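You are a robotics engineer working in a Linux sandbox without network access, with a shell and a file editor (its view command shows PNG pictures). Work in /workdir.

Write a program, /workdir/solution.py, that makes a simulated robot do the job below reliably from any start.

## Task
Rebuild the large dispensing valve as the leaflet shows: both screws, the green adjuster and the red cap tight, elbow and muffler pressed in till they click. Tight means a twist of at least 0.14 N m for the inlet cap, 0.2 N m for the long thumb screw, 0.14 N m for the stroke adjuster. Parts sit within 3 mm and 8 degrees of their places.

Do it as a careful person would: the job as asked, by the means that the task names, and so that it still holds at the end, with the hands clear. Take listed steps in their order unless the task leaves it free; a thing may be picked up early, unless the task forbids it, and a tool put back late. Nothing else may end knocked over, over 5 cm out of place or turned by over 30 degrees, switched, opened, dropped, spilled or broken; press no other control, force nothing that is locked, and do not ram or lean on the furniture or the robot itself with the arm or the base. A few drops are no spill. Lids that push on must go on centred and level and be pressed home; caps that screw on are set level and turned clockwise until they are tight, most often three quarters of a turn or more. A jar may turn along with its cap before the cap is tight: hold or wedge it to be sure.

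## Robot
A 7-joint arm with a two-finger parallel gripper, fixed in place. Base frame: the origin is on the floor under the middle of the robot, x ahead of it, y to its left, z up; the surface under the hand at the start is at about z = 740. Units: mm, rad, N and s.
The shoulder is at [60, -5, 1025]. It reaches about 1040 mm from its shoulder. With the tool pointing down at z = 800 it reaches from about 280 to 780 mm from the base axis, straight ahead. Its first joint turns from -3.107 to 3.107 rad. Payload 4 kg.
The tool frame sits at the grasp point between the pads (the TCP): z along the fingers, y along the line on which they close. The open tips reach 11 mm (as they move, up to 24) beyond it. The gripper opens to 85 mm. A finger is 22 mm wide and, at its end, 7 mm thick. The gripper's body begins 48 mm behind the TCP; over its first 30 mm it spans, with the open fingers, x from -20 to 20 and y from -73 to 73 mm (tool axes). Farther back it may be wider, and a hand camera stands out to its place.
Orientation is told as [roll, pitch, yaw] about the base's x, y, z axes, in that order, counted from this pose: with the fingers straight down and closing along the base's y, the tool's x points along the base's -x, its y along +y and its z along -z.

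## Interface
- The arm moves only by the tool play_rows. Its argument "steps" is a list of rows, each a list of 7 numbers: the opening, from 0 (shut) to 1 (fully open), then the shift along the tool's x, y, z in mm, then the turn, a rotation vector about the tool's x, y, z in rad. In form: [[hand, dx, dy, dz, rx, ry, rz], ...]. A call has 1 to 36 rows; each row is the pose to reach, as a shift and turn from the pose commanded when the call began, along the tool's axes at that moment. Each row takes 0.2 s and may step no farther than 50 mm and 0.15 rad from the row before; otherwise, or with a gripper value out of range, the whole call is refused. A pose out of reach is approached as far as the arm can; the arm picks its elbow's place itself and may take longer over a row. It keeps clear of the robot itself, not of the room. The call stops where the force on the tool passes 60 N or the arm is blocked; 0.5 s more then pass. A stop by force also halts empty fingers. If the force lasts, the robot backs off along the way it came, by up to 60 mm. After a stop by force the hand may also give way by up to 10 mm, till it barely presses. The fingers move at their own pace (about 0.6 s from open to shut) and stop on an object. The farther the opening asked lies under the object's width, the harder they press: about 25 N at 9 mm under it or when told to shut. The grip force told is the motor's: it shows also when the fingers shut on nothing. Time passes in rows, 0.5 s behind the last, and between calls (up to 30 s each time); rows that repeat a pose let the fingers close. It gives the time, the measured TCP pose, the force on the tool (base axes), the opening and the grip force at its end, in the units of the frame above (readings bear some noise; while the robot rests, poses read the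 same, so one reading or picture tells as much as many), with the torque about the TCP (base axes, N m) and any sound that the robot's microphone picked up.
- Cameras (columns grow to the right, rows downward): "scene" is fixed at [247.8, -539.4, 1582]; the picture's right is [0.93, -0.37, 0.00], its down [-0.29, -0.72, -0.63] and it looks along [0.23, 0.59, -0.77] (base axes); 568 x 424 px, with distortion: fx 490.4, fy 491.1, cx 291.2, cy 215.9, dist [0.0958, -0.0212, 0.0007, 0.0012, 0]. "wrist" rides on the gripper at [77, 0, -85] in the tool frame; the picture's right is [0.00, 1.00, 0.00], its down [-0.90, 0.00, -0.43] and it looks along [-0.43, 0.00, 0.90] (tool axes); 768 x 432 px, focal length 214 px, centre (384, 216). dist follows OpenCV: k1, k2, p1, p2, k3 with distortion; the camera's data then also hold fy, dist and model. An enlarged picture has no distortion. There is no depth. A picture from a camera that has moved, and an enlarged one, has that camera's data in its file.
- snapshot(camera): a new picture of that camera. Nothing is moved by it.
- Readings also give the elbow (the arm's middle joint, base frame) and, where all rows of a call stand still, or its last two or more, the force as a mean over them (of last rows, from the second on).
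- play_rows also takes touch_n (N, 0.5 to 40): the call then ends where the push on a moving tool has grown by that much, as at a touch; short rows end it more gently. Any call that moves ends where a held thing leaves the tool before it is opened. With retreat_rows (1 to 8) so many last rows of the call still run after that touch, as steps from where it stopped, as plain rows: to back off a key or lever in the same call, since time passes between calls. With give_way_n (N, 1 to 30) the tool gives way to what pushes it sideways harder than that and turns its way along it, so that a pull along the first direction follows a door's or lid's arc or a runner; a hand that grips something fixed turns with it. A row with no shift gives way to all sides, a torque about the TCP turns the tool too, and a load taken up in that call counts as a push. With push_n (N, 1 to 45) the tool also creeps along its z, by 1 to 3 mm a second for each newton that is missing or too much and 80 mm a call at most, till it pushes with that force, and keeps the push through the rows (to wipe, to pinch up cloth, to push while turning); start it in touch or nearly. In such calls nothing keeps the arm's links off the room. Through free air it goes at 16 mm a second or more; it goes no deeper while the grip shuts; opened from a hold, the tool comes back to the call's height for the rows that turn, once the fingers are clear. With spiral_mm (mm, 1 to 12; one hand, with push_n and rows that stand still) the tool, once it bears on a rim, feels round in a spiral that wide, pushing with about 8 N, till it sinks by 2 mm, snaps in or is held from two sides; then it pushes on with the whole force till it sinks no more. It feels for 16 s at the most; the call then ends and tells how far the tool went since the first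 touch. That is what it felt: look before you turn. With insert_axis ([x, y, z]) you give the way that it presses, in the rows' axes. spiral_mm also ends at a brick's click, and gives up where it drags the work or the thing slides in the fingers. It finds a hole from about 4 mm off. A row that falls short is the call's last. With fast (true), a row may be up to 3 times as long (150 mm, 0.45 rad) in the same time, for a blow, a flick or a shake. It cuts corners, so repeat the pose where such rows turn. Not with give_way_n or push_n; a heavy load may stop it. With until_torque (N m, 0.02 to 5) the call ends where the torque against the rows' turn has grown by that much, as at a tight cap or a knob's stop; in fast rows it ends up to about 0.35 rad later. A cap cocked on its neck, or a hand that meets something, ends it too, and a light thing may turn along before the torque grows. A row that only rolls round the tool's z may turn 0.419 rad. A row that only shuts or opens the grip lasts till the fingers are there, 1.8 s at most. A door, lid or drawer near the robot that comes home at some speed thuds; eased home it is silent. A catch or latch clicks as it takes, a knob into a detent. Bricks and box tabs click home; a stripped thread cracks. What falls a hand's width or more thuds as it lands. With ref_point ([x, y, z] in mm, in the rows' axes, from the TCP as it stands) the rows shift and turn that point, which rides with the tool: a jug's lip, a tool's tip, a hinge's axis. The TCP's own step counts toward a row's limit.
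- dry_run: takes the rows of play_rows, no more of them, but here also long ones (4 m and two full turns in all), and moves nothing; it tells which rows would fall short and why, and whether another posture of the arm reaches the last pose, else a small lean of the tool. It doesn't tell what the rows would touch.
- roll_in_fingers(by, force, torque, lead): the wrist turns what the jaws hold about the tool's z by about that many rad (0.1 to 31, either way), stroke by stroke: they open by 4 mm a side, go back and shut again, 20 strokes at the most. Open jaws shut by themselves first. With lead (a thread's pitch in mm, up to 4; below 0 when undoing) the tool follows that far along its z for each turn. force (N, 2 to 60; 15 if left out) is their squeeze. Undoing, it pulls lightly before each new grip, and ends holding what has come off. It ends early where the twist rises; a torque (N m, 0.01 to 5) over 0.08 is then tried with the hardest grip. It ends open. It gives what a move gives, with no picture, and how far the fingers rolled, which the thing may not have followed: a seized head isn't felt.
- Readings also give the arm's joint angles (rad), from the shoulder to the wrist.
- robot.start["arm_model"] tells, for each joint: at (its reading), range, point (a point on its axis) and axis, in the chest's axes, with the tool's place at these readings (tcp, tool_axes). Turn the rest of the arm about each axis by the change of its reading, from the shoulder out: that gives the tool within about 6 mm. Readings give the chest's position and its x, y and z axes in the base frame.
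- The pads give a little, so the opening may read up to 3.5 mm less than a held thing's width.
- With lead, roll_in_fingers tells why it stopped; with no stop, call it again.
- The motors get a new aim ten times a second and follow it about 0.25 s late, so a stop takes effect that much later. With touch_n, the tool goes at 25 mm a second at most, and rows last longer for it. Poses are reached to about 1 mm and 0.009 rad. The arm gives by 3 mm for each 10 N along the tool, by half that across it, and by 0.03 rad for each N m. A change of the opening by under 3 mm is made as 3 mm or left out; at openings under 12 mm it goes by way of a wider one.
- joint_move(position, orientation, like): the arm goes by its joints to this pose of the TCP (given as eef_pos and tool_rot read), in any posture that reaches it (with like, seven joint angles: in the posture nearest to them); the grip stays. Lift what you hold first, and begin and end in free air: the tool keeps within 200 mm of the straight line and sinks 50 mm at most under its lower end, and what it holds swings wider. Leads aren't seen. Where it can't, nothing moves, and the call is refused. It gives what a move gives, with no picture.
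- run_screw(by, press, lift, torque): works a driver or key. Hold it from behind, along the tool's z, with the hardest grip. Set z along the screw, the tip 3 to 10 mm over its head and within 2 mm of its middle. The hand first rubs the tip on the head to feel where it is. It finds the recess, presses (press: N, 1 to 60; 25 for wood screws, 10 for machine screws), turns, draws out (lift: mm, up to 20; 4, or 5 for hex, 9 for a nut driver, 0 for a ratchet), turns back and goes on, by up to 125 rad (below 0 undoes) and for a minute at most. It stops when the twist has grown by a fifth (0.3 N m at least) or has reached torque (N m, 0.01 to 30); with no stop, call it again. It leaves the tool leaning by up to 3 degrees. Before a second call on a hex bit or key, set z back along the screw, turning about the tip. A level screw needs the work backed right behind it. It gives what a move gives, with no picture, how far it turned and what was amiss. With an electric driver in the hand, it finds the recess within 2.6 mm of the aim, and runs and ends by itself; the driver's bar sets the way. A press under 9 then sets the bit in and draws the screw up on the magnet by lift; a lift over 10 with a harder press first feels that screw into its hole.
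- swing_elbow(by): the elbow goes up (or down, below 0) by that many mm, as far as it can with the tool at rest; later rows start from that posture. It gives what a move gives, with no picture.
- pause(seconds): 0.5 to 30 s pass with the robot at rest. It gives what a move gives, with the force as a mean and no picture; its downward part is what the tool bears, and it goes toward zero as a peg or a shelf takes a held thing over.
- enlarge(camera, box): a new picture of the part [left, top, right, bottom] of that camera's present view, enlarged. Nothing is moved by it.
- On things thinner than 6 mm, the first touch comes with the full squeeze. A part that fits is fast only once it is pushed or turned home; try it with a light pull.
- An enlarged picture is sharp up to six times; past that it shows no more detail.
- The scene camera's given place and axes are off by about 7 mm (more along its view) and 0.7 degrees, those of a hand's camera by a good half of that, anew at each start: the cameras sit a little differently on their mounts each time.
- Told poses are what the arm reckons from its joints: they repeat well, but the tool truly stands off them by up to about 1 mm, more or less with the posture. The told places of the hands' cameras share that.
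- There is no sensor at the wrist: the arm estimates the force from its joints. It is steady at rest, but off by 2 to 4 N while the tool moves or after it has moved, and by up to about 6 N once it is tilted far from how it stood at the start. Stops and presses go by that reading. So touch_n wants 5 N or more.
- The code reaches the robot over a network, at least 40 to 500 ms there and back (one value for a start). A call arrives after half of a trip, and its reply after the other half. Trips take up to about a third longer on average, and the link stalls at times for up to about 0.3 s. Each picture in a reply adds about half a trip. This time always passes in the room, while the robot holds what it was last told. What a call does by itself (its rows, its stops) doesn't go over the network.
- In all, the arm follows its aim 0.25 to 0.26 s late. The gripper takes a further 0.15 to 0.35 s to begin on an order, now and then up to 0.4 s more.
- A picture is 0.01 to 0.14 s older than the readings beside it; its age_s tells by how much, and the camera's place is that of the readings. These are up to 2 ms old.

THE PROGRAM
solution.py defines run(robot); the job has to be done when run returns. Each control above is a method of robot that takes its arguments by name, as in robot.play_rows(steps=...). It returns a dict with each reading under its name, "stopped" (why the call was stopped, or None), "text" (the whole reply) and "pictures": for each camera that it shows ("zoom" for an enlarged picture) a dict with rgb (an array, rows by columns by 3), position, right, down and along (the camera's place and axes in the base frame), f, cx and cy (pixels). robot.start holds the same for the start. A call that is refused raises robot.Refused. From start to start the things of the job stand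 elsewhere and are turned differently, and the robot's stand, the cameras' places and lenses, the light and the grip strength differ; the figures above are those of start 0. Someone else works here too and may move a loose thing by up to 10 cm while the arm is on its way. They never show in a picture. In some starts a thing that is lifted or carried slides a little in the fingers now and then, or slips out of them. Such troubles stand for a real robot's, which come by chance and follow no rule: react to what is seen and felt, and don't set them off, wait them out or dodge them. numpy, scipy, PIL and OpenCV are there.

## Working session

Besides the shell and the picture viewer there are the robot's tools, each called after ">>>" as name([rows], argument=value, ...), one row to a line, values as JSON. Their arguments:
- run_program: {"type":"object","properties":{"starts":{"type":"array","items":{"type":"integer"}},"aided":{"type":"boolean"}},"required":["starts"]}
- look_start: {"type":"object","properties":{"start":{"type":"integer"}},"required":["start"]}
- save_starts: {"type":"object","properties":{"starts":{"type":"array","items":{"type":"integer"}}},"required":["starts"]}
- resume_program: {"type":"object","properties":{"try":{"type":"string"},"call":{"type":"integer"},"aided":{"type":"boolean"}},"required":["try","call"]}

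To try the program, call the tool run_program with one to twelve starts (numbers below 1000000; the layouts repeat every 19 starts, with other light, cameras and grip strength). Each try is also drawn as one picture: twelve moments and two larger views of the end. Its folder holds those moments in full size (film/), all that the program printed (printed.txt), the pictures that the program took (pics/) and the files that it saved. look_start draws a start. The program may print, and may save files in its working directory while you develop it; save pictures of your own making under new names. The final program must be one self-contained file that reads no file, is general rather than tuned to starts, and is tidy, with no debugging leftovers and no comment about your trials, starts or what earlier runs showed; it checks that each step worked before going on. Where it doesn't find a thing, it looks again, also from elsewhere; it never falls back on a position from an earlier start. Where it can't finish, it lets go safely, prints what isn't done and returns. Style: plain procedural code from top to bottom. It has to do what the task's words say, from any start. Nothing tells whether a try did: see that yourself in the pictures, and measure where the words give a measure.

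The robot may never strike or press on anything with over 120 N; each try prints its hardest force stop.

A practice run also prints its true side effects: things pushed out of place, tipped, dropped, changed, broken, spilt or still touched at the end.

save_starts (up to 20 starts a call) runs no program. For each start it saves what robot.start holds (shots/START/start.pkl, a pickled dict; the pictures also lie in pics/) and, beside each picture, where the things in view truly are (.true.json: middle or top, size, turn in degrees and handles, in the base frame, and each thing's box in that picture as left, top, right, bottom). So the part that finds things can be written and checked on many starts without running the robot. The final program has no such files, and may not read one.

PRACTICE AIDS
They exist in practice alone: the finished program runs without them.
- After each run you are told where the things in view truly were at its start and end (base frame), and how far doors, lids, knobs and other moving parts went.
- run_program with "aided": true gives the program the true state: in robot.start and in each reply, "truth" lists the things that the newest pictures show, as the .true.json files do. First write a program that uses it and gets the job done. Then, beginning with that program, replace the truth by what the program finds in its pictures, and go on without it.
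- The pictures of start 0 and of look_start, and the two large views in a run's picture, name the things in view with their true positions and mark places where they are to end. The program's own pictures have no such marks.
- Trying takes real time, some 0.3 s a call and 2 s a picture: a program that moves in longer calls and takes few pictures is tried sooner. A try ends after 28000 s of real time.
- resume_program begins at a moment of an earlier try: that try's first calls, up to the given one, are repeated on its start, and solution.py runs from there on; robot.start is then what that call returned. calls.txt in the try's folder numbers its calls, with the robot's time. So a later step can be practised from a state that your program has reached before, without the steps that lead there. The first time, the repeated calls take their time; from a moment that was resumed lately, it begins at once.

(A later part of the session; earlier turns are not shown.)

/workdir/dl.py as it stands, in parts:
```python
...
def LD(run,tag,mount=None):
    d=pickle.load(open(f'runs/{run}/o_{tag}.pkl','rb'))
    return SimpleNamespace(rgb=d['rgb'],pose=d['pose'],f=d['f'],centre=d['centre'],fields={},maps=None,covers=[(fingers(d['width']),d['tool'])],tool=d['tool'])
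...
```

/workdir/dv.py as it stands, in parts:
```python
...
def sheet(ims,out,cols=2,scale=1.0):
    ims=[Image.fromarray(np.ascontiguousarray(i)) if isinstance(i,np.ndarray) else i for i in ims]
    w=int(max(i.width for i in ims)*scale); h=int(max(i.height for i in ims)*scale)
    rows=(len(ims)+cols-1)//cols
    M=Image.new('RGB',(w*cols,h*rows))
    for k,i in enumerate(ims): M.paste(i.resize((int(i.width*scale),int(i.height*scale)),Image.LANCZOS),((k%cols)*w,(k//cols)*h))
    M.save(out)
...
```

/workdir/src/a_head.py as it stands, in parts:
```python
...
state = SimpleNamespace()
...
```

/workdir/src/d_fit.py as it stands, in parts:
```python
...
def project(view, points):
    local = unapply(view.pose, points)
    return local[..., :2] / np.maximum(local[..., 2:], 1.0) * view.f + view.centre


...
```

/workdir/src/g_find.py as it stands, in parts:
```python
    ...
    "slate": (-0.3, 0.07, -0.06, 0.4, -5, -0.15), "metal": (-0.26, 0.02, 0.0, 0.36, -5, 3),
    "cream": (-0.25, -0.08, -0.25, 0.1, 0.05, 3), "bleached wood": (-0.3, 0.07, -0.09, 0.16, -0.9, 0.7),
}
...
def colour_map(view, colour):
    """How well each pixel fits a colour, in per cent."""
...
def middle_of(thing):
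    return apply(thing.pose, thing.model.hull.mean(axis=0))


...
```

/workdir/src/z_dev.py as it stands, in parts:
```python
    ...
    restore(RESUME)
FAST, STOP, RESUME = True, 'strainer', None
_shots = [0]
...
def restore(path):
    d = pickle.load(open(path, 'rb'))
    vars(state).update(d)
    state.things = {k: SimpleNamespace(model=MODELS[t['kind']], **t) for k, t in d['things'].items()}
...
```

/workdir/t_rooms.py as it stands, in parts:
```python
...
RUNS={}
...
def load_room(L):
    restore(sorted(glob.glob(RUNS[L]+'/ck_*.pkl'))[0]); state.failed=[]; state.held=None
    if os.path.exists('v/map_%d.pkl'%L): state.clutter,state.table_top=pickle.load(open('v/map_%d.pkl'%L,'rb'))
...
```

```bash
cd /workdir; cat t_rooms.py t_remap.py t_plan.py dl.py mk.sh
```

```text
from dl import *
RUNS={}
for r in sorted(glob.glob('runs/02[345]_start*')): RUNS[int(r.split('start')[1])%19]=r
def load_room(L):
    restore(sorted(glob.glob(RUNS[L]+'/ck_*.pkl'))[0]); state.failed=[]; state.held=None
    if os.path.exists('v/map_%d.pkl'%L): state.clutter,state.table_top=pickle.load(open('v/map_%d.pkl'%L,'rb'))
def draw(L,k=0.62):
    im=np.full((int(800*k),int(1100*k),3),235,np.uint8)
    P=lambda p:np.c_[(550-p[:,1])*k,(1000-p[:,0])*k].astype(int)
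    for u,v in P(state.table_top): cv2.circle(im,(u,v),1,(215,215,190),-1)
    c=state.clutter[np.argsort(state.clutter[:,2])]
    for (u,v),z in zip(P(c),c[:,2]): cv2.circle(im,(u,v),1,(int(min(255,(z-740)*4)),120,int(max(0,255-(z-740)*4))),-1)
    for n,t in state.things.items():
        for u,v in P(hull_of(t)[::3]): cv2.circle(im,(u,v),0,(40,40,40),-1)
        u,v=P(middle_of(t)[None])[0]; cv2.putText(im,n[:4],(u+5,v-8),0,.35,(200,0,0),1,cv2.LINE_AA)
    cv2.putText(im,'L%d'%L,(5,20),0,.7,(0,0,0),2); return im
if __name__=='__main__':
    ims={}
    for L in range(19):
        load_room(L); T=true_things(L); bad=[]
        for n,t in state.things.items():
            if t.kind in T:
                h=hull_of(t); mid=apply(t.pose,(t.model.hull.min(0)+t.model.hull.max(0))/2)
                d=min(np.linalg.norm(mid-x['centre']) for x in T[t.kind])
                if d>4: bad.append((n,round(d,1)))
        print(L,RUNS[L][5:],state.things['valve'].pose[:2,3].round(),'muffler',middle_of(state.things['muffler']).round(),bad,len(state.clutter))
        ims[L]=draw(L)
    sheet([ims[L] for L in range(19)],'v/a.png',4,.55)
from t_rooms import *
for L in map(int,sys.argv[1].split(',')):
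    restore(sorted(glob.glob(RUNS[L]+'/ck_*.pkl'))[0]); run=RUNS[L][5:]
    map_room([LD(run,t+'%02d'%k) for t in 'tw' for k in range(12)])
    pickle.dump((state.clutter,state.table_top),open('v/map_%d.pkl'%L,'wb')); print(L,len(state.clutter),flush=True)
from dl import *
import time
def load_room(a):
    if os.path.exists('v/room_%s.pkl'%a):
        T,C=pickle.load(open('v/room_%s.pkl'%a,'rb')); state.things={k:new_thing(*v) for k,v in T.items()}; state.clutter=C
    else: restore(sorted(glob.glob('runs/*_start%s/ck_*.pkl'%a),key=lambda f:(-int(f[5:8]),f))[0])
if __name__=='__main__':
  for a in sys.argv[1].split(','):
    load_room(a); out=[]; t0=time.time()
    for name,place in SOCKETS.items():
        txt=''
        for k in range(4):
            th=state.things[name]; pts=obstacles(name)
            plan=plan_next(th,place,pts) or plan_rest(th,place,pts)
            if plan is None: txt+=' NONE'; break
            tl=tilt_of(plan.grasp.tool)
            if plan.place is None: th.pose=plan.goal; txt+=' rest(%.2f)'%tl
            elif plan.place is not place: th.pose=state.things[plan.place.host].pose@plan.spot; txt+=' rack(%.2f)'%tl
            else:
                if abs(tl)>0.01 and th.pose[2,2]>.9 or abs(tilt_of(plan.low))>0.95 or txt: txt+=' in(%.2f,%.2f)'%(tl,tilt_of(plan.low))
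                break
        th.pose=state.things[place.host].pose@place.pose
        if txt: out.append(name+txt)
    print(a,'%.0fs'%(time.time()-t0),'; '.join(out),flush=True)
import importlib, sys, glob
from dv import *
exec(open('solution.py').read(),globals())
state.reply={'time_s':0,'gripper_width':85}; state.held=None; state.failed=[]; state.done=[]; note=lambda *a:None
def LV(run,pat):
    f=sorted(glob.glob(f'runs/{run}/o*{pat}*.pkl'))[0]; d=pickle.load(open(f,'rb'))
    return SimpleNamespace(rgb=d['rgb'],pose=d['pose'],f=d['f'],centre=d['centre'],fields={},maps=None,covers=[(fingers(d['width']),d['tool'])],tool=d['tool'],placed=d['placed'])
def overlay(view,model,pose,im=None,col=(255,0,255),k=1):
    if im is None: im=cv2.resize(view.rgb,None,fx=k,fy=k,interpolation=cv2.INTER_CUBIC)
    _,px,_=seen_edges(view,model,pose)
    for u,v in (px+.5)*k-.5: cv2.circle(im,(int(round(u*16)),int(round(v*16))),12,col,-1,cv2.LINE_AA,4)
    return im
def LD(run,tag,mount=None):
    d=pickle.load(open(f'runs/{run}/o_{tag}.pkl','rb'))
    return SimpleNamespace(rgb=d['rgb'],pose=d['pose'],f=d['f'],centre=d['centre'],fields={},maps=None,covers=[(fingers(d['width']),d['tool'])],tool=d['tool'])
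def true_things(s):
    d={}
    for n in (s%19,s%19+19):
      for c in ('scene','wrist'):
        for t in json.load(open(f'shots/{n}/pics/000_{c}.true.json'))['things']:
            if t['name'] in NM:
                k=NM[t['name']]
                if k=='screw':
                    if all(np.linalg.norm(np.array(t['centre'])-x['centre'])>10 for x in d.get(k,[])): d.setdefault(k,[]).append(t)
                else: d[k]=[t]
    return d
#!/bin/bash
cd /workdir && cat src/[a-i]_*.py src/z_dev.py $@ > solution.py && python3 -c "import solution"
```

```bash
cd /workdir; sed -i "s/FAST, STOP, RESUME = True, 'strainer', None/FAST, STOP, RESUME = True, None, None/" src/z_dev.py; ./mk.sh; cat > t_bl.py <<'E'
from t_rooms import *
ims=[]
for L in (6,3,13):
    restore(sorted(glob.glob(RUNS[L]+'/ck_*.pkl'))[0]); run=RUNS[L][5:]
    print(L,state.wood)
    for k in (3,7,10):
        v=LD(run,'w%02d'%k)
        m=colour_map(v,'bleached wood')*(v.rgb[...,0]>245)>50
        im=v.rgb.copy(); 
        t=v.maps['tints']
        b=np.clip((t[...,1]+100)*0.7,0,255).astype(np.uint8)
        col=cv2.applyColorMap(b,cv2.COLORMAP_JET)[...,::-1]
        im2=im.copy(); im2[v.rgb[...,0]>245]=col[v.rgb[...,0]>245]
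        ims+= [im,im2]
sheet(ims,'v/a.png',4,.55)
E
python3 t_bl.py
```

```text
6 [ 0.16746926 -0.20904732]
3 [ 0.14978385 -0.26244473]
13 [ 0.15582037 -0.22985888]
```

View /workdir/v/a.png

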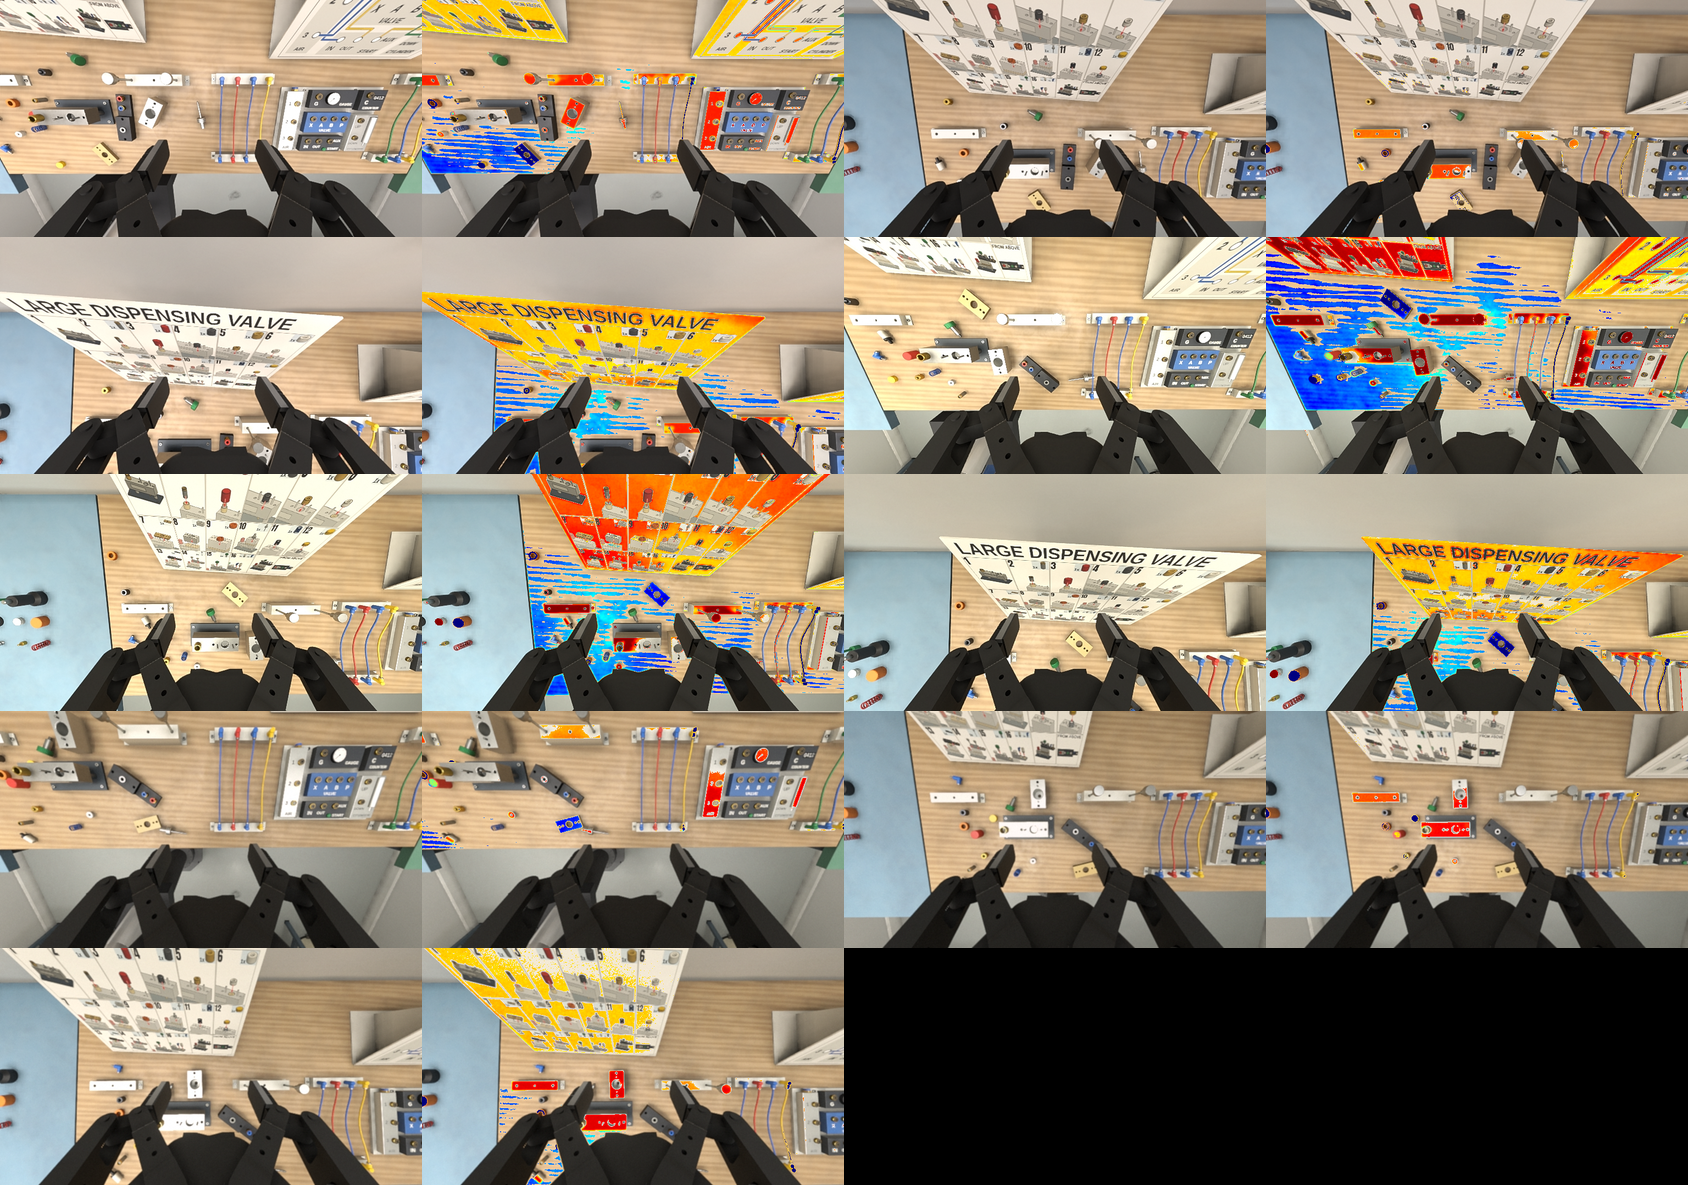

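```bash
cd /workdir; sed -i 's/"bleached wood": (-0.3, 0.07, -0.09, 0.16, -0.9, 0.7)/"bleached wood": (-0.3, 0.07, -0.09, 0.085, -0.9, 0.7)/' src/g_find.py; ./mk.sh; (python3 t_remap.py 0,1,2,3,4,5,6,7,8,9 > /dev/null & python3 t_remap.py 10,11,12,13,14,15,16,17,18 > /dev/null; wait); python3 t_rooms.py
```

```text
0 025_start57 [519. -20.] muffler [673. 208. 749.] [] 15680
1 023_start39 [518. 130.] muffler [587. 371. 749.] [] 21149
2 023_start40 [518. -20.] muffler [372. -29. 749.] [] 14607
3 023_start41 [468. -20.] muffler [515. 248. 749.] [] 15722
4 024_start42 [619. 130.] muffler [669. 369. 749.] [] 20983
5 023_start43 [518. -21.] muffler [440.  76. 749.] [] 14863
6 023_start44 [468.  80.] muffler [460. 419. 749.] [] 17943
7 023_start45 [518. -20.] muffler [678. 155. 749.] [] 15170
8 024_start46 [518. -20.] muffler [372. 339. 749.] [] 15917
9 024_start47 [618. -70.] muffler [519. -11. 749.] [] 12092
10 024_start48 [517.  30.] muffler [354. 203. 749.] [] 17517
11 024_start49 [518.  31.] muffler [466. 268. 749.] [] 16811
12 025_start50 [568. -69.] muffler [565. 208. 749.] [] 14001
13 025_start51 [618.  80.] muffler [417. 340. 749.] [] 16196
14 025_start52 [568. -20.] muffler [656.  51. 749.] [] 15262
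15 024_start34 [618.  79.] muffler [645. 312. 749.] [] 18229
16 025_start54 [617.  30.] muffler [891. 374. 749.] [] 15725
17 025_start55 [518. 130.] muffler [565. 418. 749.] [] 20477
18 024_start37 [618. -70.] muffler [848. 235. 749.] [] 12343
```

View /workdir/v/a.png

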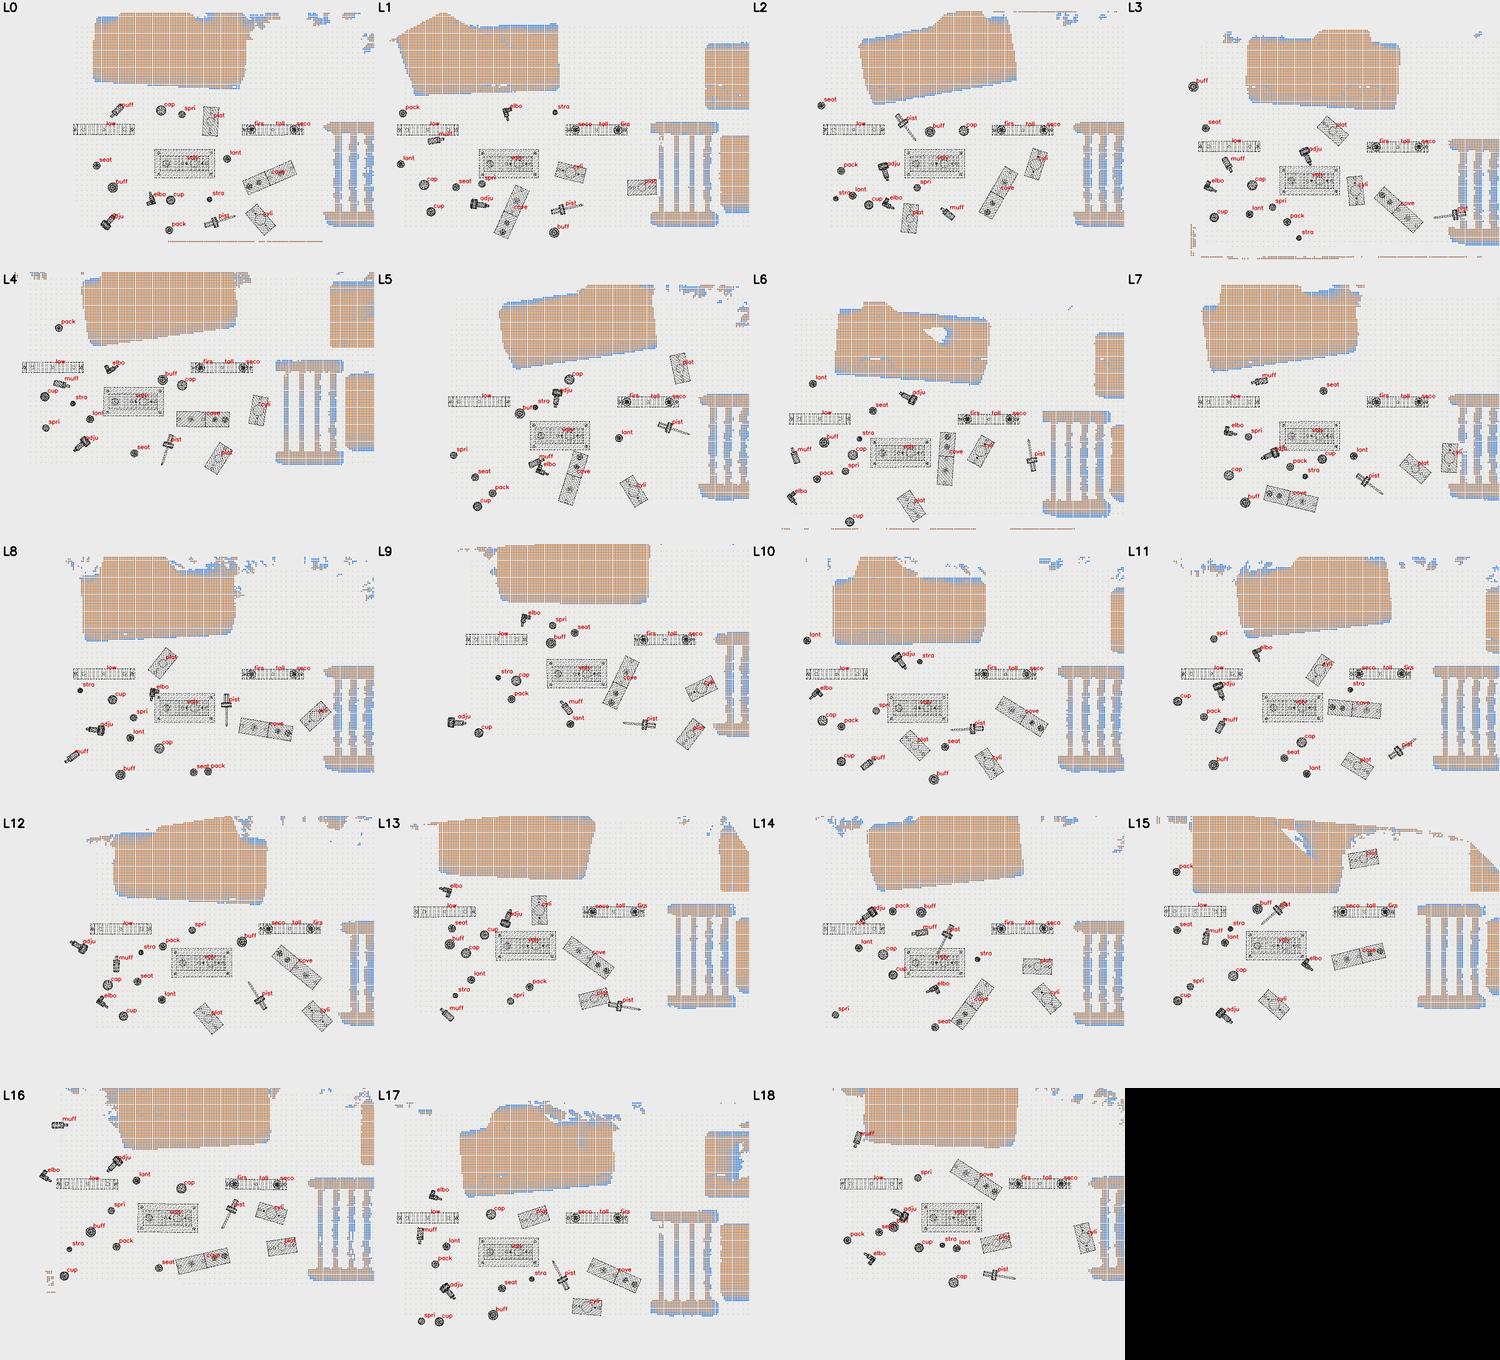

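```bash
cd /workdir; grep -h "travel cut" runs/02*/log.txt | cut -c1-200 | head; grep -h " grip " runs/022*/log.txt | awk '{ $1=""; print }' | sed 's/^ *[0-9]*\] *//' | sort | cut -c1-130 | awk 'NR%2==0' | head -50; grep -h " check " runs/022*/log.txt | sed 's/.*check //' | awk '{printf "%s %s %s %s %s %s| ", $1,$2,$3,$4,$5,$6} NR%4==0{print ""}' | sed 's/off//g'
```

```text
[ 728] travel cut None (374.45234433445495, 1.7533955727091726)
[ 736] travel cut None (49.77350358330029, 0.7880004621355937)
[ 746] travel cut None (374.3959107127422, 1.7611927291421678)
[ 754] travel cut None (54.00693326389912, 0.8090885763517477)
[ 764] travel cut None (372.8521381726986, 1.7749399299757327)
[ 773] travel cut None (55.079796711107825, 0.8081170089101524)
[ 783] travel cut None (368.68665637758494, 1.7724824365134986)
[ 792] travel cut None (51.96793847740604, 0.8026092577206629)
[ 802] travel cut None (367.90080758867066, 1.789265476949261)
[ 811] travel cut None (49.2138838893839, 0.7991825043570274)
grip adjuster [0.33, 0.29] [-0.43, 0.17, -0.04, 0.01] [-0.82, 0.26, -0.66, 0.04]
grip buffer ring [0.37, 0.51] [-0.68, 0.2, -0.12, 0.01] [-0.04, 0.7, -2.15, -0.06] SLID
grip buffer ring [0.41, 0.53] [-0.032, -0.009, -0.064, 0.007] [0.22, -0.02, -1.0, -0.03] SLID
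grip buffer ring [0.57, 0.64] [-0.07, 0.06, -0.34, -0.02] [0.39, 0.17, -0.99, -0.02]
grip cap [0.54, 0.61] [0.04, -0.42, -0.13, -0.01] [0.31, -0.63, -0.55, -0.01]
grip cap [0.6, 0.6] [0.24, -0.32, -0.15, -0.0] [0.24, -0.35, -0.18, -0.0]
grip cap [0.64, 0.64] [0.25, -0.24, -0.03, -0.0] [0.12, -0.25, 0.11, -0.01]
grip cover [0.63, 0.71] [-0.16, -0.16, -0.79, -0.0] [0.14, -0.17, -1.47, -0.0]
grip cover [0.69, 0.7] [0.32, 0.44, -0.34, -0.0] [0.34, 0.46, -0.45, -0.0]
grip cup [0.28, 0.65] [-0.44, -0.36, -0.03, 0.0] [0.01, -0.84, -1.23, -0.01] SLID
grip cup [0.6, 0.61] [-0.2, 0.37, -0.09, -0.01] [-0.01, 0.39, -0.38, -0.01]
grip cylinder [0.57, 0.65] [0.3, -0.57, -0.75, -0.0] [0.43, -0.62, -1.13, -0.0]
grip cylinder [0.64, 0.64] [0.49, 0.15, -0.5, -0.0] [0.49, 0.16, -0.59, -0.0]
grip cylinder [0.66, 0.64] [0.7, -0.17, -0.09, -0.0] [0.49, -0.18, 0.11, -0.01]
grip lantern ring [0.14, 0.56] [0.005, 0.031, 0.019, -0.002] [0.12, 0.08, -2.59, -0.02] SLID
grip lantern ring [0.47, 0.53] [-0.13, -0.38, -0.09, 0.0] [0.17, -0.56, -0.66, -0.01]
grip lantern ring [0.52, 0.55] [-0.168, 0.019, -0.121, -0.001] [0.17, 0.04, -0.74, -0.01]
grip muffler [0.53, 0.52] [0.71, -0.44, -0.03, -0.02] [2.44, -0.66, -2.05, -0.01]
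grip packing [0.33, 0.45] [-0.25, 0.14, -0.07, 0.01] [0.08, 0.34, -1.39, -0.05] SLID
grip packing [0.56, 0.61] [-0.5, -0.21, -0.23, -0.01] [0.14, -0.25, -1.16, -0.01]
grip packing [0.57, 0.64] [-0.41, 0.49, -0.17, -0.01] [0.15, 0.58, -1.05, -0.01]
grip piston [0.45, 0.48] [-0.89, 0.54, 0.01, 0.01] [-1.07, 0.64, -0.51, -0.05]
grip piston [0.55, 0.5] [0.29, 0.17, -0.03, 0.01] [0.44, 0.13, 0.24, 0.05]
grip plate [0.63, 0.66] [0.1, -0.57, -0.27, -0.01] [0.35, -0.72, -0.71, -0.01]
grip plate [0.68, 0.67] [0.59, -0.28, -0.21, -0.01] [0.48, -0.3, -0.1, -0.01]
grip plate [0.69, 0.69] [-0.29, 0.2, -0.33, -0.01] [-0.0, 0.23, -0.79, -0.01]
grip screw [0.36, 0.41] [-0.21, 0.11, -0.02, 0.0] [0.09, 0.42, -2.49, 0.01]
grip screw [0.42, 0.39] [-0.12, 0.23, -0.01, 0.0] [0.04, 0.24, -4.85, -0.04]
grip screw [0.44, 0.57] [-0.28, -0.38, -0.02, 0.0] [0.04, -0.56, -1.15, -0.05] SLID
grip screw [0.46, 0.51] [0.33, -0.01, 0.1, 0.01] [0.05, -0.21, 0.98, -0.04]
grip seat [0.11, 0.58] [-0.085, 0.165, 0.035, 0.001] [0.0, 0.19, -3.0, -0.01] SLID
grip seat [0.48, 0.58] [-0.57, -0.39, -0.15, -0.0] [0.17, -0.5, -1.37, -0.01]
grip seat [0.53, 0.52] [0.24, 0.15, -0.11, -0.01] [0.098, 0.165, 0.062, -0.016]
grip spring [0.37, 0.48] [0.02, -0.37, 0.07, -0.01] [0.07, -0.65, 0.95, -0.07] SLID
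grip spring [0.44, 0.49] [0.038, 0.123, -0.081, 0.0] [0.08, 0.14, 0.33, -0.1]
grip strainer [0.4, 0.68] [-0.7, 0.18, -0.06, -0.0] [-0.02, 0.29, -1.85, 0.01] SLID
grip strainer [0.52, 0.66] [0.44, -0.46, -0.0, 0.01] [-0.04, -0.75, 0.79, 0.02] SLID
grip strainer [0.62, 0.61] [-0.21, 0.41, -0.02, 0.01] [-0.04, 0.47, -0.28, 0.01]
strainer e 0.62 c 0.72 | cap e 0.79 c 0.98 | lantern ring e 0.62 c 0.96| packing e 0.70 c 1.01 | 
plate e 0.68 c 0.81 | cylinder e 0.71 c 0.81 | buffer ring e 0.60 c 0.72| strainer e 0.58 c 0.70 | 
cap e 0.78 c 1.00 | lantern ring e 0.71 c 0.96| packing e 0.69 c 0.72 | plate e 0.69 c 0.60 | 
cylinder e 0.74 c 0.69 | buffer ring e 0.57 c 0.71| piston e 0.58 c 1.05 | spring e 0.61 c 1.00 | 
cup e 0.30 c 0.57 | cover e 0.70 c 0.95 | first screw e 0.39 c 0.82| strainer e 0.60 c 0.70 | 
cap e 0.79 c 0.96 | lantern ring e 0.72 c 0.97| packing e 0.68 c 0.73 | plate e 0.69 c 0.67 | 
cylinder e 0.73 c 0.69 | buffer ring e 0.59 c 0.81| piston e 0.64 c 1.05 | spring e 0.63 c 0.95 | 
cup e 0.75 c 0.63 | cover e 0.72 c 0.96 | first screw e 0.40 c 0.82| second screw e 0.34 c 0.76| 
adjuster e 0.56 c 0.99 | strainer e 0.58 c 0.73 | cap e 0.71 c 1.00 | lantern ring e 0.66 c 1.04| 
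packing e 0.59 c 0.89 | plate e 0.69 c 0.71 | cylinder e 0.71 c 0.89 | buffer ring e 0.63 c 0.59| 
buffer ring e 0.52 c 0.80| piston e 0.63 c 1.05 | spring e 0.58 c 1.00 | cup e 0.75 c 0.68 | 
cup e 0.19 c 0.68 | cup e 0.38 c 0.80 | cover e 0.71 c 0.99 | first screw e 0.34 c 0.85| 
second screw e 0.36 c 0.85| strainer e 0.60 c 0.69 | cap e 0.80 c 0.99 | lantern ring e 0.64 c 0.93| 
packing e 0.70 c 1.01 | plate e 0.68 c 0.66 | cylinder e 0.75 c 0.71 | buffer ring e 0.59 c 0.74| 
strainer e 0.59 c 0.75 | cap e 0.81 c 0.93 | lantern ring e 0.60 c 0.95| packing e 0.67 c 1.00 | 
plate e 0.66 c 0.84 | cylinder e 0.72 c 0.69 | buffer ring e 0.58 c 0.90| piston e 0.63 c 1.05 | 
spring e 0.60 c 0.98 | cup e 0.75 c 0.75 | cover e 0.70 c 0.95 | first screw e 0.42 c 0.78| 
second screw e 0.39 c 0.74| adjuster e 0.55 c 1.00 | elbow e 0.52 c 0.94 | elbow e 0.50 c 0.96 | 
muffler e 0.73 c 0.72 | muffler e 0.74 c 0.71 | 
```

```bash
cd /workdir; cat > t_crop.py <<'E'
from t_rooms import *
ims=[]
for a in sys.argv[1:]:
    L,name=a.split(':'); L=int(L); load_room(L); run=RUNS[L][5:]; p=middle_of(state.things[name])
    vs=[LD(run,'t%02d'%k) for k in range(12)]
    v=min(vs,key=lambda v:np.abs((project(v,p)-v.centre)/v.centre).max())
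    u,w=project(v,p).astype(int); im=np.pad(v.rgb,((200,200),(200,200),(0,0)))[w+200-130:w+200+130,u+200-170:u+200+170].copy()
    cv2.putText(im,a,(5,20),0,.6,(255,0,0),2); ims.append(im)
sheet(ims,'v/a.png',4,1.1)
E
python3 t_crop.py 18:muffler 16:muffler 15:plate 3:piston 14:piston 15:elbow 16:elbow 5:elbow 7:cylinder 1:plate 18:adjuster 13:piston
```

```text
(no output)
```

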